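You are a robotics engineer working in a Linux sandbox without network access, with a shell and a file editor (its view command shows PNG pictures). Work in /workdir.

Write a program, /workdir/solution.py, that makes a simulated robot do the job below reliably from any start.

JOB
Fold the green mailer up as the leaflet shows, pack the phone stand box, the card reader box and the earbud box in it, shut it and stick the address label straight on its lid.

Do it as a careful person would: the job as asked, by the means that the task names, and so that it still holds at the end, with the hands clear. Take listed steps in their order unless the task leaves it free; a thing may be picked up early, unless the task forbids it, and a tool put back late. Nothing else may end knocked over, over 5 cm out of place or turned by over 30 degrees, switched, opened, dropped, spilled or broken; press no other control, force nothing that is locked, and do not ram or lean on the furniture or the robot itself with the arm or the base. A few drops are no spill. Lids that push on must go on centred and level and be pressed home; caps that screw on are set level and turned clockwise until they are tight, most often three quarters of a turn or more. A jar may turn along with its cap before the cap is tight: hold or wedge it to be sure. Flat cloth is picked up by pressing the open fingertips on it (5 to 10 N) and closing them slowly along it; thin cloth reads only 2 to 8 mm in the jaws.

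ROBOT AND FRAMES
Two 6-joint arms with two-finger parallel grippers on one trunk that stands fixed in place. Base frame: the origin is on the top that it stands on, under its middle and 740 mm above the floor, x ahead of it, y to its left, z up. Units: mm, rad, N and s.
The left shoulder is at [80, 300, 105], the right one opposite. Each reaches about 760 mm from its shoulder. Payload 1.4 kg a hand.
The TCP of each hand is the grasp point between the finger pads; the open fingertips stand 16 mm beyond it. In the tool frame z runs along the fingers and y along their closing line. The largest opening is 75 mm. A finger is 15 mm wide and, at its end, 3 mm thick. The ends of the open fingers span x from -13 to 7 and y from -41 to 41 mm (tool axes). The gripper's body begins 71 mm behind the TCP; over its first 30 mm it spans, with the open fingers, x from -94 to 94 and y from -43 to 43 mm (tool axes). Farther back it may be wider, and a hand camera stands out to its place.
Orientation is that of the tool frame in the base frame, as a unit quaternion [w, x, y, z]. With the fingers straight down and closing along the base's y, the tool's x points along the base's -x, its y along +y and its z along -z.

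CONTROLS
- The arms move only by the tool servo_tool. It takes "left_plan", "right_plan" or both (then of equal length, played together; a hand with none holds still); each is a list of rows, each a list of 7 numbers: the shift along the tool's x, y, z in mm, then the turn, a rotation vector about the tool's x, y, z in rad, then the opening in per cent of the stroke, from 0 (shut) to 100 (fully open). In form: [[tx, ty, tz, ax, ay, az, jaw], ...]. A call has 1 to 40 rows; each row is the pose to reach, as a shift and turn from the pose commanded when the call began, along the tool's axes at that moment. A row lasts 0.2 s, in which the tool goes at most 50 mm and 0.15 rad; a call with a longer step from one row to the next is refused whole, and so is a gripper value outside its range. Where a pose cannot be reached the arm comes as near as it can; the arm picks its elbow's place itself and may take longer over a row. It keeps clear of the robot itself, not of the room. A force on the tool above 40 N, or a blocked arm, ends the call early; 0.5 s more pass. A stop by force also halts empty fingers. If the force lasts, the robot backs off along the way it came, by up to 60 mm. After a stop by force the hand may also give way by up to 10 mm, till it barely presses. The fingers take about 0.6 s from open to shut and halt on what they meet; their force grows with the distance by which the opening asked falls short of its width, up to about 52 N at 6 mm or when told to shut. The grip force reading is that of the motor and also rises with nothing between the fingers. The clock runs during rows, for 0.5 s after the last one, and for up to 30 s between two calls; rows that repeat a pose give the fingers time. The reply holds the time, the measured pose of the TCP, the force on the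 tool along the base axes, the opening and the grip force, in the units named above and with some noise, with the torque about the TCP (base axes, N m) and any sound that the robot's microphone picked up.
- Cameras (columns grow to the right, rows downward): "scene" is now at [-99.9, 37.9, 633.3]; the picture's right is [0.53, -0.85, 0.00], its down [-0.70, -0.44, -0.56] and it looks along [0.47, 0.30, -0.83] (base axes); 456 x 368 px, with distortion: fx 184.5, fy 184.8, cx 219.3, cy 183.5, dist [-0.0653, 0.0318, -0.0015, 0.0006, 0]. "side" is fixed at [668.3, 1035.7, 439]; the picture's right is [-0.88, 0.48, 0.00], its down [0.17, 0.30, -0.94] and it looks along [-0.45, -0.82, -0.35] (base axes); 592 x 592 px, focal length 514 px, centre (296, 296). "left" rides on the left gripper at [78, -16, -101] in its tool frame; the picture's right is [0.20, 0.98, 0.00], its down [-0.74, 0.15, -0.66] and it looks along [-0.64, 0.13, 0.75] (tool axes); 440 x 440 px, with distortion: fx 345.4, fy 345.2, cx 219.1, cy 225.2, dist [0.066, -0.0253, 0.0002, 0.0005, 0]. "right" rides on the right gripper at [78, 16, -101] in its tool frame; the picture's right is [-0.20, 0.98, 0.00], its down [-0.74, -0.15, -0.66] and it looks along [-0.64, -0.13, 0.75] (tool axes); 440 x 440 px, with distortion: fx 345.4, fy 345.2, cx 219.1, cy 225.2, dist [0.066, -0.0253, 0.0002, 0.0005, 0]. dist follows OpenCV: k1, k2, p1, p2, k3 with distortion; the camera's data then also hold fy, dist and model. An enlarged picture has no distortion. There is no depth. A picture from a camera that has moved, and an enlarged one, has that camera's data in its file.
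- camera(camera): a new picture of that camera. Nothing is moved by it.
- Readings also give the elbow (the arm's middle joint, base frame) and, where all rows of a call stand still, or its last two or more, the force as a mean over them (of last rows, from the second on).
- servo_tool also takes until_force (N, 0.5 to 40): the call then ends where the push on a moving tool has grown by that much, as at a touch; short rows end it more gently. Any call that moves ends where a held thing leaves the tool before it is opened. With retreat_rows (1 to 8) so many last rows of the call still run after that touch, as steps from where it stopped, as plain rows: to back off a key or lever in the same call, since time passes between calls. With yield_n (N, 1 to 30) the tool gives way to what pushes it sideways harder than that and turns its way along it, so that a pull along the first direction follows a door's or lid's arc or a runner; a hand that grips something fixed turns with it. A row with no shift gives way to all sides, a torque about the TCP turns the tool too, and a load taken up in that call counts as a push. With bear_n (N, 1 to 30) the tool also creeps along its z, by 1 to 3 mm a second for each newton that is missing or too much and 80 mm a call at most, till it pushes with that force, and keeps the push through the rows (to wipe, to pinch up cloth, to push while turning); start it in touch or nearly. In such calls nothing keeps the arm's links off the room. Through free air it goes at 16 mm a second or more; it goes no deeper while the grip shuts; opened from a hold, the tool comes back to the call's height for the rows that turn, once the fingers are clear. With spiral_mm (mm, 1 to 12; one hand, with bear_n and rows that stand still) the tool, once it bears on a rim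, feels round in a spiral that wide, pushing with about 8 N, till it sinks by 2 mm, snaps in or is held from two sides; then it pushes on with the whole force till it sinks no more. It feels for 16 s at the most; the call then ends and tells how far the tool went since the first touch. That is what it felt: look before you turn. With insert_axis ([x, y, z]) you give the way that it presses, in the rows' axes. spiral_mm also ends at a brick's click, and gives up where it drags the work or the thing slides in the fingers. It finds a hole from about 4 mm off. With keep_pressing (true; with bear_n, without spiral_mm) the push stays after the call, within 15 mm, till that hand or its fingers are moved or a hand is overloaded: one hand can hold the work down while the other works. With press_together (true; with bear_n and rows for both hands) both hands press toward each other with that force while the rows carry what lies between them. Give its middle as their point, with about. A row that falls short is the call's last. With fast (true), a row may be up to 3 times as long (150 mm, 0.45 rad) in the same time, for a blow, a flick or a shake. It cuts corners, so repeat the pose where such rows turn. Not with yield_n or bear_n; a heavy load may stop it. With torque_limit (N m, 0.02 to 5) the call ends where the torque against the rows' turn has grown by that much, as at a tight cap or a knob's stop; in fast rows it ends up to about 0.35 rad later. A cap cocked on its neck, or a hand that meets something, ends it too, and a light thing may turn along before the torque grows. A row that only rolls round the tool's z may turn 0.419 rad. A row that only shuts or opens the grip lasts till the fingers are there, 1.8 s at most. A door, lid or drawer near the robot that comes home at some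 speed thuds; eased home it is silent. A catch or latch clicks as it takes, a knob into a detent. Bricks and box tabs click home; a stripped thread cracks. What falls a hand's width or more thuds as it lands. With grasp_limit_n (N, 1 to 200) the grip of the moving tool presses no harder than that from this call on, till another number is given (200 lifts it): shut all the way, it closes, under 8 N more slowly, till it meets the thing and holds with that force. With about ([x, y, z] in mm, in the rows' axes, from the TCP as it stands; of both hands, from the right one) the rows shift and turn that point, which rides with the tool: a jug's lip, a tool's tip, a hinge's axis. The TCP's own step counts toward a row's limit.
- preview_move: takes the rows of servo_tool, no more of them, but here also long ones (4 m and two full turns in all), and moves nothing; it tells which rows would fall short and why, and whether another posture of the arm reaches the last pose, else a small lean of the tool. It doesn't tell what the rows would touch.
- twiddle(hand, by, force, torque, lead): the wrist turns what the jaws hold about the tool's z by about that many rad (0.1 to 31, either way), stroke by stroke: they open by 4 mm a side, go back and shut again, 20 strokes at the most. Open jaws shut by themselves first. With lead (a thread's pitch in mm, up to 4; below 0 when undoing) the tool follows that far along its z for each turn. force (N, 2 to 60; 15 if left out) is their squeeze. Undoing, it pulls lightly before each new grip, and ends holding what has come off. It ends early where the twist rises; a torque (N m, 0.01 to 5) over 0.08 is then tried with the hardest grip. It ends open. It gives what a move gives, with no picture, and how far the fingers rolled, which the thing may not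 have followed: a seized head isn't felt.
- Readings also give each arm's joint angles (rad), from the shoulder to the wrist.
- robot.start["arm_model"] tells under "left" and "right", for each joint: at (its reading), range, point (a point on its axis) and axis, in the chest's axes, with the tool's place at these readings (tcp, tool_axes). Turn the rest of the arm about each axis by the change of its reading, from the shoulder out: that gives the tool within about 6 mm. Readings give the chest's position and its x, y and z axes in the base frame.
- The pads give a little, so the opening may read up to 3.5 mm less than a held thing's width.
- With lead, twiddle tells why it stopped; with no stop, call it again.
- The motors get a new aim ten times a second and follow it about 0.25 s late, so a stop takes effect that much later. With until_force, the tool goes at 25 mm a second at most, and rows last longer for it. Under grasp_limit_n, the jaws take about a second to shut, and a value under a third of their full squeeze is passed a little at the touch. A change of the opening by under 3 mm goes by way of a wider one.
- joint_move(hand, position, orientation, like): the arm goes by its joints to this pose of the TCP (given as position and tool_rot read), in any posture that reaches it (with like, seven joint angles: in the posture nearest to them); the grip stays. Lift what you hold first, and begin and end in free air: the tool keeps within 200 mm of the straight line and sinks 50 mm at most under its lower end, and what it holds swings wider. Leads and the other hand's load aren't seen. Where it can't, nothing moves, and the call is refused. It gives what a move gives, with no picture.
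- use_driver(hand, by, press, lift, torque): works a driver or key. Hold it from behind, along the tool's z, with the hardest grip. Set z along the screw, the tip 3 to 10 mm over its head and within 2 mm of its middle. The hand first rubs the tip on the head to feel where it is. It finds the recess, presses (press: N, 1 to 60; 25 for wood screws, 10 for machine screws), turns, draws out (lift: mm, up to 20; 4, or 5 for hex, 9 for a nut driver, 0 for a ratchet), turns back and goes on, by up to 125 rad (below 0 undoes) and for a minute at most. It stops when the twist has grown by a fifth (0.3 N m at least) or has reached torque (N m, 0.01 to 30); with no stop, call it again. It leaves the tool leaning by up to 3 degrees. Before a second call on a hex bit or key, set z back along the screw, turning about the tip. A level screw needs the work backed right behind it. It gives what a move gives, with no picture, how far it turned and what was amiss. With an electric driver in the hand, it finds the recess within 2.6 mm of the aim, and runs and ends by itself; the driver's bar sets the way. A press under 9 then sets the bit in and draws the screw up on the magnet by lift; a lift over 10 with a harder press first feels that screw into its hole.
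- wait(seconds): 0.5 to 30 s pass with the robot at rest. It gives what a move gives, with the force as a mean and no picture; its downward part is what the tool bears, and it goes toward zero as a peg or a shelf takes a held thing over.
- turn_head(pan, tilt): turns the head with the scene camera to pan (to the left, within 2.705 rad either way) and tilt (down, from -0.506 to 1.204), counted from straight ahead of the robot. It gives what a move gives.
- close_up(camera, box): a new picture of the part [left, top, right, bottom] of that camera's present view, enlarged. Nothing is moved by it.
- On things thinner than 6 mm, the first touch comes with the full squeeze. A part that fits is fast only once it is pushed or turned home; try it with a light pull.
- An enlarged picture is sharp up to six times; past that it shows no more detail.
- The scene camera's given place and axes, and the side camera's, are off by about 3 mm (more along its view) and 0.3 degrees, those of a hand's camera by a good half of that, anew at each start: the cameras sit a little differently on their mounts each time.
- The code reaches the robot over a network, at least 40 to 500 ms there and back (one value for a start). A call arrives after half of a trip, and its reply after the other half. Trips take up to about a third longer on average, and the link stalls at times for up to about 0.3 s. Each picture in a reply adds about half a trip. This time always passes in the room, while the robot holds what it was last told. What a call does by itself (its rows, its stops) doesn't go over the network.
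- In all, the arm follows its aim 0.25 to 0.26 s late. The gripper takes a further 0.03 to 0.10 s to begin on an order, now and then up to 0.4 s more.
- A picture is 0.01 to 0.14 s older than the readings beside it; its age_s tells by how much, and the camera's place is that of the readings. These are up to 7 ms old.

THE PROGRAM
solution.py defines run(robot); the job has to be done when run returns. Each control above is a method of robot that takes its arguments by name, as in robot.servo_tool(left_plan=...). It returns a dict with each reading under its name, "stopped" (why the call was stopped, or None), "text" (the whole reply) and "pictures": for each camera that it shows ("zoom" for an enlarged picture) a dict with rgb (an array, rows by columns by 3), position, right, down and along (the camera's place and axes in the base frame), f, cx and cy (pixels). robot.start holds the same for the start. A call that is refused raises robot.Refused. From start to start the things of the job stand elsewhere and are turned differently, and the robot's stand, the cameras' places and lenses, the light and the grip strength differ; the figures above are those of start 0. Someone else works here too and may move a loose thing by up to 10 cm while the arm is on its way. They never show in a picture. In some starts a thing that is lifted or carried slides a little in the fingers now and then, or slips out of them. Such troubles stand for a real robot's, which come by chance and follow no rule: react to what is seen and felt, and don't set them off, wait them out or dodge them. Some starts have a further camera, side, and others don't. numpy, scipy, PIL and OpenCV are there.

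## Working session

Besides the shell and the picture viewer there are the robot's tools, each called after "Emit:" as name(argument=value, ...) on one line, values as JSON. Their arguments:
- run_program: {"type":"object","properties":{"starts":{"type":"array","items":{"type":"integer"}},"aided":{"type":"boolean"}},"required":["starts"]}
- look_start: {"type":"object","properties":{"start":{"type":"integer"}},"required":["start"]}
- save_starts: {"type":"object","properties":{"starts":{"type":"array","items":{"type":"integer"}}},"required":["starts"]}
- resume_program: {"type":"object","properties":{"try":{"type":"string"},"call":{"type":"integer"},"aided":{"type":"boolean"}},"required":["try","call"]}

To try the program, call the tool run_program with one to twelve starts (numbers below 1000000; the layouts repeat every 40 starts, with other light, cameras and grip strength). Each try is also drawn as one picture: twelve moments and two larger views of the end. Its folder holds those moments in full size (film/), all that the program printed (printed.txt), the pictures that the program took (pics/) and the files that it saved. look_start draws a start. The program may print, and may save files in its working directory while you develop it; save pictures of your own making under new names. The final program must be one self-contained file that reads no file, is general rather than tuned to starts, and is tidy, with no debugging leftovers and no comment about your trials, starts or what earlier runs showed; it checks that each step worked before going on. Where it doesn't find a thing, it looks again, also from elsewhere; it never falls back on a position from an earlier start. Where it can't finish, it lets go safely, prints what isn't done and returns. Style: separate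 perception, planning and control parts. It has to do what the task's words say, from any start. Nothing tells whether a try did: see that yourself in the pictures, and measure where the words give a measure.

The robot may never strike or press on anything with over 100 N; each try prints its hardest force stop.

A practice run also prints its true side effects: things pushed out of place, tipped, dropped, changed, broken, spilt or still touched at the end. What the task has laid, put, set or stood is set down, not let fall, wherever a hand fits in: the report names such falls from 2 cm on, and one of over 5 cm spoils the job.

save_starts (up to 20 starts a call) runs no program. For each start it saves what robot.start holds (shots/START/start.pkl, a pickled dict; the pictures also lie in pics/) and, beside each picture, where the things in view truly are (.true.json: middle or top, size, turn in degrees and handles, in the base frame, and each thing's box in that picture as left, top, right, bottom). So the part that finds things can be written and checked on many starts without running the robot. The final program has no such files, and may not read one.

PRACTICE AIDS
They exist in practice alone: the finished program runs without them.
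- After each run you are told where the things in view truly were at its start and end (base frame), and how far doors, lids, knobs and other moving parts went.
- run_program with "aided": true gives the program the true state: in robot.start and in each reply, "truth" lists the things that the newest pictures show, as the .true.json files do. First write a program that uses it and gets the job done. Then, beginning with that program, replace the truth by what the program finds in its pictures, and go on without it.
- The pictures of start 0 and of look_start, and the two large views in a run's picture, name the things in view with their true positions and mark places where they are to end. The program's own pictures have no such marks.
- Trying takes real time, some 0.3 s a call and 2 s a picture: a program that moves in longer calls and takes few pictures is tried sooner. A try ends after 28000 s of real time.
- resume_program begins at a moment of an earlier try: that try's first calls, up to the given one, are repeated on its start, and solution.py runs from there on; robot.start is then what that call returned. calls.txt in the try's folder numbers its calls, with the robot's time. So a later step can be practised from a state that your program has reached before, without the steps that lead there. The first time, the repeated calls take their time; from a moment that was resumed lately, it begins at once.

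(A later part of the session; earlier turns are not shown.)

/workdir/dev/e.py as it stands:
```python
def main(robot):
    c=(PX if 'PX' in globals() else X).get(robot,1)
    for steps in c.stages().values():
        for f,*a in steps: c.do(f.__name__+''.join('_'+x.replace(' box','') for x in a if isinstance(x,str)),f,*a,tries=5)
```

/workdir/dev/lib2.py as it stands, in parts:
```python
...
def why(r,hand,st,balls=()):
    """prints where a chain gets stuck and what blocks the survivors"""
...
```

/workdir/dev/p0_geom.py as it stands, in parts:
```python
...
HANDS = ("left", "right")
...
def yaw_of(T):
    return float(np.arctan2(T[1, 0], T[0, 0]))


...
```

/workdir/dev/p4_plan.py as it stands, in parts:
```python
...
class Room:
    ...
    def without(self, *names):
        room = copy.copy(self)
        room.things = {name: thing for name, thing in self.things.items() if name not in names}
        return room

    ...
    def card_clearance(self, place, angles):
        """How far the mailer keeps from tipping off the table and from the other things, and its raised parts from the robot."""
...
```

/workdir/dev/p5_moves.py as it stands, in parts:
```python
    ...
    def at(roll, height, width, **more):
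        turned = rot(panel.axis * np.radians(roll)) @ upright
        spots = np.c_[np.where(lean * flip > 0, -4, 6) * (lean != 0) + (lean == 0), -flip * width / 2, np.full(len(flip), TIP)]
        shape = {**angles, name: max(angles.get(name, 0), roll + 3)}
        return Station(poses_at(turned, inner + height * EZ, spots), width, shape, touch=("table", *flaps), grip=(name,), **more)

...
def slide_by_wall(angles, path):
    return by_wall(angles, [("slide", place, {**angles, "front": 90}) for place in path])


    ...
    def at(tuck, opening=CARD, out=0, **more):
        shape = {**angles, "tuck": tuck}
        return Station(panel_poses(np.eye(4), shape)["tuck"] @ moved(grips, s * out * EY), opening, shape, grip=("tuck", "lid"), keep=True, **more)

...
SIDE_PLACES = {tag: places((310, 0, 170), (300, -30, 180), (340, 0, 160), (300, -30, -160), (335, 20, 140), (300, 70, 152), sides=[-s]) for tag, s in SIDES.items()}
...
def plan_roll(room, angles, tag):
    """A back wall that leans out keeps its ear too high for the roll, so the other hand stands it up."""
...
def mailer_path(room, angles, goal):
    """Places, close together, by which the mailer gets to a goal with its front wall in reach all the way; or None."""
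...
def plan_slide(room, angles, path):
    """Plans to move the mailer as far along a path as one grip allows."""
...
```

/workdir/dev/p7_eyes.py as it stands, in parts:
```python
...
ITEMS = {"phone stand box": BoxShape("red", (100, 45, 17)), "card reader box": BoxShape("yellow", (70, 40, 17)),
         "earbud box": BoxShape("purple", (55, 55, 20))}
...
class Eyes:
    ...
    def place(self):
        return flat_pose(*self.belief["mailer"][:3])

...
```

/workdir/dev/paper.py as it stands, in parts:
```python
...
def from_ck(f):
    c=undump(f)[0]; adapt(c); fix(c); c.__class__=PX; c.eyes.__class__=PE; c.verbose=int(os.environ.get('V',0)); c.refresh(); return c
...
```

```bash
cd /workdir/dev; cat p4_plan.py
```

```text
# ----------------------------------------------------------------------------
# Planning, part 1: what is in the way. Things are prisms, the robot is balls.
# ----------------------------------------------------------------------------

FAR = 25.0  # clearances are not told apart beyond this
PILE = flat_pose(7, 0, np.pi / 2, CARD)  # where the boxes are piled in the mailer


class Solid:
    """A convex outline drawn out along the z of a pose."""

    def __init__(self, T, outline, low, high):
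        self.pose, self.outline, self.low, self.high = T, np.asarray(outline, float), low, high
        self.back = inv(T).astype(np.float32)
        self.normals = (FAN.T @ self.back[:2, :3]).astype(np.float32)
        self.extents = ((self.outline - self.back[:2, 3]) @ FAN).max(0).astype(np.float32)[:, None]
        self.middle = apply(T, [*self.outline.mean(0), (low + high) / 2])
        self.radius = np.hypot(np.linalg.norm(self.outline - self.outline.mean(0), axis=1).max(), (high - low) / 2)

    @property
    def corners(self):
        return apply(self.pose, [(*xy, z) for xy in self.outline for z in (self.low, self.high)])

    def clearance(self, centres, radii):
        """Which balls come near, and how near."""
        rise = np.abs(centres @ self.back[2, :3] + (self.back[2, 3] - (self.low + self.high) / 2)) - (self.high - self.low) / 2
        near = np.flatnonzero(rise - radii < FAR)
        rise = rise[near]
        aside = (self.normals @ centres[near].T - self.extents).max(0)
        return near, np.where((rise > 0) & (aside > 0), np.hypot(rise, aside), np.maximum(rise, aside)) - radii[near]


def rectangle(length, width):
    return np.array([(1, 1), (-1, 1), (-1, -1), (1, -1)]) * [length / 2, width / 2]


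class Box(Solid):
    """A box of a length, width and height that stands on the plane of its pose."""

    def __init__(self, T, size):
        super().__init__(T, rectangle(*size[:2]), 0, size[2])
        self.size = size


def card_solids(place, angles):
    return {name: Solid(T, PANELS[name].outline, 0, CARD) for name, T in panel_poses(place, angles).items()}


def card_balls(place, angles):
    """Rows of centre and radius that cover the mailer roughly."""
    solids = card_solids(place, angles).values()
    return np.array([(*(solid.middle + (corner - solid.middle) * t), 22) for solid in solids for corner in solid.corners[::2] for t in (0.3, 0.65, 1)])


def hand_balls():
    """Rows of x, y, z in the tool frame with the jaws shut, radius, and the side of the finger that carries the ball."""
    balls = []
    for side in (1, -1):
        corners = finger_points(0, side).reshape(len(FINGER), 4, 3)
        for z in (TIP, 8, 0, -8, -16, -24, -33, -42, -51):
            section = np.array([[np.interp(-z, -FINGER[:, 0], corners[:, i, k]) for k in range(3)] for i in range(4)])
            points = section if z > -10 else [*section, section[[0, 2]].mean(0), section[[1, 3]].mean(0)]
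            balls += [(*p, 0, side) for p in points]
        balls += [(x, side * 13, -58, 14, side) for x in (-82, -57, -31, -5)]
    balls += [(x, y, -68, 14, 0) for x in (-85, -57, -31, -5) for y in (-31, 0, 31)]
    balls += [(-44, 0, z, 34, 0) for z in (-100, -130, -160)] + [(-82, 0, -88, 22, 0)]
    return np.array(balls, float)


HAND = hand_balls()
ARM_RADII = np.array([20, 7, 7, 7, 7, 35, 35, 32, 36, 34, 34, 34, 34, 38, 46, 38, 38, 38, 40])
TIP_RANGE = np.r_[TIP - HAND[:, 2], np.full(len(ARM_RADII), 120.0)]
# Balls are blown up the more, the farther they are from the fingertips, for the doubt in their place.
RADII = (np.r_[HAND[:, 3], ARM_RADII] + np.clip(TIP_RANGE / 25, 0, 4)).astype(np.float32)
IS_TIP = TIP_RANGE < 10
IS_FINGER = np.r_[HAND[:, 4] != 0, np.zeros(len(ARM_RADII), bool)] & (TIP_RANGE < 62)
COARSE = np.flatnonzero((RADII > 6) | (TIP_RANGE == 0) | (TIP_RANGE == 24) | (TIP_RANGE == 49))
POLE = np.array([(0, 0, 20, 48), (0, 0, 65, 38)] + [(-155 * t, 0, 100 + 430 * t, 24) for t in np.linspace(0, 1, 16)]
                + [(-160, 0, 570, 25), (-150, 0, 630, 75)], float)


def arm_balls(kin, q, opening):
    """Centres of the balls of hand and arm, for true joint angles."""
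    T, places, turns = kin.chain(q)
    local = HAND[:, :3] + np.outer(HAND[:, 4], EY) * opening / 2
    camera = np.array([84, -17 * kin.side, -108])
    local = np.vstack([local, camera, np.linspace((56, -13 * kin.side, -109), (2, -5 * kin.side, -110), 4)])
    hand = local @ np.swapaxes(T[..., :3, :3], -1, -2) + T[..., None, :3, 3]
    shoulder, elbow, wrist, centre = (places[..., i, :] for i in range(1, 5))
    under = -kin.side * turns[..., 4, :]
    fore = (wrist - elbow) / np.hypot(kin.FORE, kin.CRANK)
    crank = elbow + 58 * np.cross(fore, turns[..., 2, :]) + 25 * fore
    links = [centre - 55 * under, centre - 85 * under, (wrist + centre) / 2 - 35 * under, wrist]
    links += [wrist + (crank - wrist) * t for t in (0.2, 0.4, 0.6, 0.8, 1.0)] + [elbow]
    links += [elbow + (shoulder - elbow) * t for t in (0.25, 0.5, 0.75, 1.0)]
    return np.concatenate([hand, np.stack(links, -2)], -2).astype(np.float32)


def coarse(centres):
    """Rows of centre and radius that stand for an arm, in one pose or many, as an obstacle."""
    centres = centres[..., COARSE, :]
    return np.c_[centres.reshape(-1, 3), np.broadcast_to(np.maximum(RADII[COARSE], 10), centres.shape[:-1]).ravel()]


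def distance_to_balls(points, balls):
    """How far each point lies from the nearest of some balls."""
    power = np.c_[-2 * balls[:, :3], (balls[:, :3] ** 2).sum(1) - (balls[:, 3] + 20) ** 2].T
    parts = np.array_split(np.c_[points, np.ones(len(points), np.float32)], 1 + len(points) * len(balls) // 200000)
    nearest = balls[np.concatenate([(part @ power).argmin(1) for part in parts])]
    return np.linalg.norm(points - nearest[:, :3], axis=1) - nearest[:, 3]


def thinned(balls):
    """The same balls without those that nearly coincide with others."""
    return balls[np.unique(np.round(balls / [7, 7, 7, 2]), axis=0, return_index=True)[1]]


def clearance(centres, solids, touch=(), grip=()):
    """The least clearance of each of some arm poses from the table and some solids.

    The fingertips may touch what is named in `touch`, the whole fingers what is named in `grip`."""
    count = len(centres)
    flat, radii = centres.reshape(-1, 3), np.tile(RADII, count)
    least = np.minimum(flat[:, 2] - radii, FAR)
    if "table" in touch:
        least[np.tile(IS_TIP, count)] = FAR
    low, high = centres.min(0).min(0) - 60, centres.max(0).max(0) + 60
    for name, solid in solids.items():
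        if np.linalg.norm(np.clip(solid.middle, low, high) - solid.middle) < solid.radius:
            near, free = solid.clearance(flat, radii)
            if name in touch or name in grip:
                free[(IS_FINGER if name in grip else IS_TIP)[near % len(RADII)]] = FAR
            least[near] = np.minimum(least[near], free)
    return least.reshape(count, -1).min(1)


def ball_clearance(centres, balls):
    """The least clearance of each of some arm poses from some lists of balls."""
    free = distance_to_balls(centres[:, COARSE].reshape(-1, 3), np.vstack(balls).astype(np.float32))
    return (free.reshape(len(centres), -1) - np.maximum(RADII[COARSE], 10)).min(1)


def load_clearance(T, load, solids, balls=()):
    """The least clearance of some points of the tool frame, in each of some tool poses."""
    points = (load @ np.swapaxes(T[:, :3, :3], 1, 2) + T[:, None, :3, 3]).reshape(-1, 3).astype(np.float32)
    balls = np.vstack([POLE, *balls])
    least = np.minimum(points[:, 2], (np.linalg.norm(points[:, None] - balls[:, :3], axis=2) - balls[:, 3]).min(1))
    for solid in solids.values():
        near, free = solid.clearance(points, np.zeros(len(points)))
        least[near] = np.minimum(least[near], free)
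    return np.minimum(least.reshape(len(T), -1).min(1), FAR)


def foot_plate(kin):
    return np.float32([(kin.base[0] + 5, kin.base[1] + y, 20) for y in np.linspace(-130, 130, 7)])


def robot_clearance(kin, centres, balls=()):
    """How far each arm pose keeps from the pole and some balls, and its hand from its own foot plate and upper arm."""
    mine = COARSE[COARSE < len(HAND) + 7]
    plate = foot_plate(kin)
    column = np.concatenate([centres[:, -4:], np.broadcast_to(plate, (len(centres), *plate.shape))], 1)
    distance = np.linalg.norm(centres[:, mine, None] - column[:, None], axis=-1) - np.float32([48, 48, 48, 68] + [50] * len(plate))
    return np.minimum((distance.min(2) - RADII[mine]).min(1), ball_clearance(centres, [POLE, *balls]))


# ----------------------------------------------------------------------------
# Planning, part 2: choosing tool poses and ways through free air
# ----------------------------------------------------------------------------

def tool_axes(bearing, dip, roll=0.0):
    """Tool axes for fingers that point along a bearing and dip under the level, all in degrees.

    With no roll the camera is uppermost and the jaws close levelly; at 90 they close in the upright plane."""
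    a, b, c = (np.radians(v)[..., None] for v in np.broadcast_arrays(*map(np.float64, (bearing, dip, roll))))
    ahead = np.cos(a) * EX + np.sin(a) * EY
    z, up = np.cos(b) * ahead - np.sin(b) * EZ, np.sin(b) * ahead + np.cos(b) * EZ
    x = np.cos(c) * up + np.sin(c) * np.cross(z, up)
    return np.stack([x, np.cross(z, x), z], -1).reshape(-1, 3, 3)


def grid(*values):
    return [v.ravel() for v in np.meshgrid(*values, indexing="ij")]


def all_axes(dips):
    """Tool axes spread evenly over all bearings and rolls."""
    bearings = [np.linspace(0, 360, max(1, int(26 * np.cos(np.radians(dip)))), endpoint=False) for dip in dips]
    return np.vstack([tool_axes(*grid(b, dip, np.arange(0, 360, 18))) for b, dip in zip(bearings, dips)])


ANY_AXES = all_axes((90, 77, 64, 51, 38, 25, 12))


def poses_at(axes_, point, spot):
    """The tool poses with these axes that put a spot of the tool at a point."""
    T = np.zeros((len(axes_), 4, 4))
    T[:, :3, :3], T[:, 3, 3] = axes_, 1
    T[:, :3, 3] = point - (axes_ @ np.asarray(spot, float)[..., None])[..., 0]
    return T


def tip_corners(opening, side):
    """Corners of one fingertip, or with side 0 of both."""
    return np.vstack([finger_points(opening, s)[0] for s in ((side,) if side else (1, -1))])


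def touching(axes_, point, push, opening=0.0, side=0):
    """The tool poses in which a fingertip, pushing along a direction, just meets a face at a point."""
    corners = tip_corners(opening, side)
    lead = ((push @ axes_) @ (corners - corners.mean(0)).T).max(1)
    return poses_at(axes_, point - lead[:, None] * push, corners.mean(0))


class Station:
    """One stop of a move: the tool poses to choose from, in the mailer's frame, and what holds there."""

    def __init__(self, poses, opening, angles, touch=(), grip=(), push=None, spot=(0, 0, TIP), bias=0.0, tag=None, keep=False, press=0.0):
        self.poses, self.opening, self.angles = poses, opening, angles
        self.touch, self.grip, self.push, self.spot, self.tag = touch, grip, push, np.array(spot, float), tag
        self.bias = np.broadcast_to(bias, len(poses))
        self.keep = keep  # the choice made at the station before holds here too
        self.place = None  # where the mailer lies by then, if it is moved
        self.things = {}  # the things that have been moved by then
        self.press = press  # how hard the fingertips are pressed down
        self.swing = 1.2  # how far a joint may turn on the way here
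        self.pose = None

    def like(self, poses, **changes):
        other = Station(poses, self.opening, self.angles, self.touch, self.grip, None, self.spot, keep=True)
        other.__dict__.update(changes)
        return other


class Room:
    """The arms' models, the mailer's place and the other things, as a plan sees them."""

    def __init__(self, kins, place, things):
        self.kins, self.place, self.things = kins, place, things
        self.table, self.fixtures = np.float32(rectangle(2000, 2000)), {}
        self.filled = 0.0  # how high the boxes are piled in the mailer
        self.caution = 0.0  # how much more room the arms leave the robot

    def solids(self, angles, place=None):
        place = self.place if place is None else place
        pile = {"pile": Box(place @ PILE, (100, 55, self.filled))} if self.filled else {}
        return {**self.fixtures, **self.things, **pile, **card_solids(place, angles)}

    def at(self, place):
        """The same room with the mailer lying elsewhere."""
        room = copy.copy(self)
        room.place = place
        return room

    def without(self, *names):
        room = copy.copy(self)
        room.things = {name: thing for name, thing in self.things.items() if name not in names}
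        return room

    def inland(self, point):
        """How far a point lies within the table's edge."""
        return cv2.pointPolygonTest(self.table, (float(point[0]), float(point[1])), True)

    def card_clearance(self, place, angles):
        """How far the mailer keeps from tipping off the table and from the other things, and its raised parts from the robot."""
        fixed = np.vstack([POLE, [(*kin.base[:2], z, r) for kin in self.kins.values() for z, r in ((45, 50), (105, 68))]])
        loose = [np.linspace(thing.corners, np.roll(thing.corners, 2, 0), 5).reshape(-1, 3) for thing in self.things.values()]
        loose = np.vstack([np.zeros((0, 3)), *loose, *[np.maximum(points * [1, 1, 0.5], points * [1, 1, 0]) for points in loose]])
        points = blank_points(place, angles)
        least = min(self.inland(apply(place, (-20, 0, 0))) - 40, FAR, *(
            solid.clearance(points, np.zeros(len(points)))[1].min(initial=FAR) for solid in self.fixtures.values()))
        for solid in card_solids(place, angles).values():
            balls = np.vstack([np.c_[loose, np.zeros(len(loose))], fixed[:len(fixed) * (solid.corners[:, 2].max() > 12)]])
            least = solid.clearance(balls[:, :3], balls[:, 3])[1].min(initial=least)
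        return least

    def standing_room(self, angles, box):
        """How far a box on the table keeps from the robot's feet and all other things."""
        rim = np.linspace(box.corners[::2], np.roll(box.corners[::2], 1, 0), 6).reshape(-1, 3) + EZ
        feet = np.vstack([POLE[:1], *[[(*xyz, 42) for xyz in foot_plate(kin)] for kin in self.kins.values()]])
        least = (np.linalg.norm(rim[:, None, :2] - feet[:, :2], axis=2) - feet[:, 3]).min()
        for solid in self.solids(angles).values():
            least = solid.clearance(rim, np.zeros(len(rim)))[1].min(initial=least)
        return min(least, self.inland(box.middle) - 40)

    def place_at(self, station):
        return self.place if station.place is None else station.place

    def rate(self, hand, station, which, balls=()):
        """The cost of some of a station's poses, endless where they cannot be taken, and their joint angles."""
        kin, T = self.kins[hand], self.place_at(station) @ station.poses[which]
        q, slack = kin.solve(T)[0], kin.slack(T)
        cost = np.full(len(T), np.inf)
        ok = np.flatnonzero((slack > 0.04) & (np.abs(q[:, 4] - np.pi / 2) < 1.35) & np.isfinite(station.bias[which]))
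        if len(ok):
            centres = arm_balls(kin, q[ok], station.opening)
            free = clearance(centres, {**self.solids(station.angles, station.place), **station.things}, station.touch, station.grip)
            ok, centres, free = ok[free > 0], centres[free > 0], free[free > 0]
        if len(ok):
            if station.press:
                centres = arm_balls(kin, q[ok] + kin.yielding(q[ok], -station.press * EZ, station.spot), station.opening)
            apart = robot_clearance(kin, centres, balls) - self.caution
            cost[ok] = np.where(apart > 0, 3 * np.exp(-free / 5) + 3 * np.exp(-np.abs(apart) / 9), np.inf)
            cost[ok] += 2 * np.exp(-slack[ok] / 0.08) + station.bias[which][ok]
        return cost, q

    def chain(self, hand, stations, balls=(), turn=0.42):
        """Picks one pose at each station so that the tool turns little between them. Returns the cost."""
        trail, which, total, q = [], None, None, None
        for before, station in zip([None] + stations, stations):
            if before is None:
                which, origin = np.arange(len(station.poses)), None
                total, q = self.rate(hand, station, which, balls)
            elif station.keep:
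                cost, q_now = self.rate(hand, station, which, balls)
                origin, total, q = np.arange(len(which)), total + np.where(np.abs(q_now - q).max(1) < station.swing, cost, np.inf), q_now
            else:
                a, b = before.poses[which, :3, :3].reshape(-1, 9), station.poses[:, :3, :3].reshape(-1, 9)
                apart = np.sqrt(np.maximum(3 - a @ b.T, 0))
                which = np.flatnonzero(apart.min(0) < turn)
                cost, q_now = self.rate(hand, station, which, balls)
                which, cost, q_now = (v[np.isfinite(cost)] for v in (which, cost, q_now))
                apart = apart[:, which]
                jump = np.abs(q[:, None, 3:] - q_now[None, :, 3:]).max(2)
                ways = np.where((apart < turn) & (jump < 0.8), total[:, None] + 6 * apart ** 2 + 2 * jump ** 2, np.inf)
                origin, total, q = ways.argmin(0), ways.min(0) + cost, q_now
            best = np.argsort(total)[:250]
            best = best[np.isfinite(total[best])]
            if not len(best):
                self.stuck, self.trail = len(trail), trail
                return np.inf
            which, total, q = which[best], total[best], q[best]
            trail.append((which, None if origin is None else origin[best]))
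        at = 0
        for station, (which, origin) in zip(stations[::-1], trail[::-1]):
            station.pose = station.poses[which[at]]
            at = None if origin is None else origin[at]
        return total[0] / len(stations)

    def sweep(self, hand, stations):
        """The balls that an arm passes through at its chosen poses."""
        kin = self.kins[hand]
        return thinned(np.vstack([coarse(arm_balls(kin, kin.solve(self.place_at(s) @ s.pose)[0], s.opening)) for s in stations]))


def best_first(start, options, remaining, budget):
    """The steps that lead from a place on the table to one where nothing remains to be gone, or None.

    options(place) gives the cost, the end and the maker of each step; only so many makers are asked."""
    order, seen = itertools.count(), set()
    queue = [(0, next(order), 0, start, [], None)]
    while queue and budget:
        _, _, spent, place, steps, make = heapq.heappop(queue)
        cell = (*np.round(place[:2, 3] / 20), round(yaw_of(place) / 0.12))
        if cell in seen and remaining(place) > 0:
            continue
        if make:
            steps, budget = steps + [make()], budget - 1
            if steps[-1] is None:
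                continue
        if remaining(place) <= 0:
            return steps
        seen.add(cell)
        for cost, end, make in options(place):
            heapq.heappush(queue, (spent + cost + 2 * remaining(end), next(order), spent + cost, end, steps, make))
    return None


def route(kin, start, goal, openings, solids, balls, rng, caution, load=None):
    """True joint angles and jaw openings to pass through from start to goal in free air, or None.

    A tree of free ways grows from either end till the two meet. The load is points of what the hand carries, in the tool frame."""
    swings, ends = np.array([450, 450, 400, 300, 220, 130]), np.array([start, goal])

    def free(q, opening):
        centres = arm_balls(kin, q, opening)
        least = np.minimum(clearance(centres, solids), robot_clearance(kin, centres, balls) - 6 - caution)
        return least if load is None else np.minimum(least, load_clearance(kin.forward(q), load, solids, balls))

    def advance(a, b, jaws):
        """The free part of the straight way between two postures, and whether that is all of it."""
        q = np.linspace(a, b, 2 + int(np.abs(a - b) @ swings / 22))
        wanted = np.minimum((at_ends - 1.5 + np.abs(q[:, None] - ends) @ swings / 30).min(1), 13)
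        for first in range(0, len(q), 20):
            part = slice(first, first + 20)
            blocked = np.any([free(q[part], jaw) < wanted[part] for jaw in set(jaws)], 0)
            if blocked.any():
                return q[:first + blocked.argmax()], False
        return q, True

    def aim(end, count):
        """A posture to grow towards: at first one that is drawn back or raised, later any."""
        q = trees[end][rng.integers(len(trees[end])) * (count > 5)][0]
        if count < 6 or rng.random() < 0.4:
            T = kin.forward(q)
            way = (60 * EZ - 30 * T[:3, 2], -70 * T[:3, 2], 150 * EZ)[count // 2] if count < 6 else rng.normal(40 * EZ, 70)
            q = kin.solve(shift(way) @ T)[0]
        else:
            q = q + (ends[1 - end] - q) * rng.random() + rng.normal((0, -0.25, 0, 0, 0, 0), (0.5, 0.4, 0.5, 0.6, 0.6, 0.7))
        return np.clip(q, np.maximum(kin.low + 0.06, [-9, -9, -9, -9, 0.22, -9]), np.minimum(kin.high - 0.06, [9, 9, 9, 9, 2.92, 9]))

    def nearest(tree, q):
        return tree[np.argmin([np.linalg.norm((node[0] - q) * swings) for node in tree])]

    def branch(node):
        return [node] + branch(node[2]) if node else []

    at_ends = np.array([free(ends[[end]], openings[end])[0] for end in (0, 1)])
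    trees = [[(ends[end], openings[end], None)] for end in (0, 1)]
    way = [trees[0][0], trees[1][0]] if advance(start, goal, openings)[1] else None
    for count in range(700 * (way is None)):
        end = count % 2
        target = aim(end, count)
        parent = nearest(trees[end], target)
        q, whole = advance(parent[0], target, [openings[end]])
        if whole or len(q) > 4:
            trees[end].append((q[-1 if whole else -2], openings[end], parent))
            pair = [trees[end][-1], nearest(trees[1 - end], trees[end][-1][0])]
            q, whole = advance(pair[1][0], pair[0][0], openings)
            if whole:
                way = branch(pair[end])[::-1] + branch(pair[1 - end])
                break
            if len(q) > 4:
                trees[1 - end].append((q[-2], openings[1 - end], pair[1]))
    stops, at = [], 0
    while way and at < len(way) - 1:
        at = next(i for i in range(len(way) - 1, at, -1) if i == at + 1 or advance(way[at][0], way[i][0], (way[at][1], way[i][1]))[1])
        stops.append(way[at][:2])
    return stops or None
```

```bash
cd /workdir/dev; cat > t84.py <<'E'
from paper import *
c=from_ck('/tmp/pp/start27_raise_side_+.pkl'); r=c.room; A=c.angles
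print({k:round(v) for k,v in A.items()}, np.round(r.place[:2,3]), np.degrees(yaw_of(r.place)))
bare=r.without(*ITEMS)
for P in SIDE_PLACES['-']:
    p=plan_roll(r.at(P),A,'-'); path=mailer_path(bare,A,P)
    print(np.round(P[:2,3]),round(np.degrees(yaw_of(P))),'clear %.0f'%bare.card_clearance(P,A),p and p.cost,path and len(path))
    if path:
        s=plan_slide(r,A,path); print('  slide',s and len(s.stations))
        if not s:
            for h in HANDS: why(r,h,slide_by_wall(A,path[:2]))
E
time python3 t84.py
```

```text
{'front': 90, 'back': 75, 'lid': 0, 'tuck': 0, 'front ear+': 87, 'back ear+': 87, 'outer+': 50, 'top+': 0, 'inner+': 38, 'wing+': 0, 'front ear-': 87, 'back ear-': 87, 'outer-': 50, 'top-': 0, 'inner-': 29, 'wing-': 0} [335.   0.] -2.3324555911850466e-12
[310.   0.] 170 clear 25 None 14
  slide 17
[300. -30.] -180 clear 25 None 15
  slide 17
[340.   0.] 160 clear 9 None 13
  slide 18
[300. -30.] -160 clear 25 None 14
  slide 17
[335.  20.] 140 clear 18 None 12
  slide 17
[300.  70.] 152 clear 25 None 14
  slide 19
real	0m1.752s
user	0m1.717s
sys	0m0.032s
```

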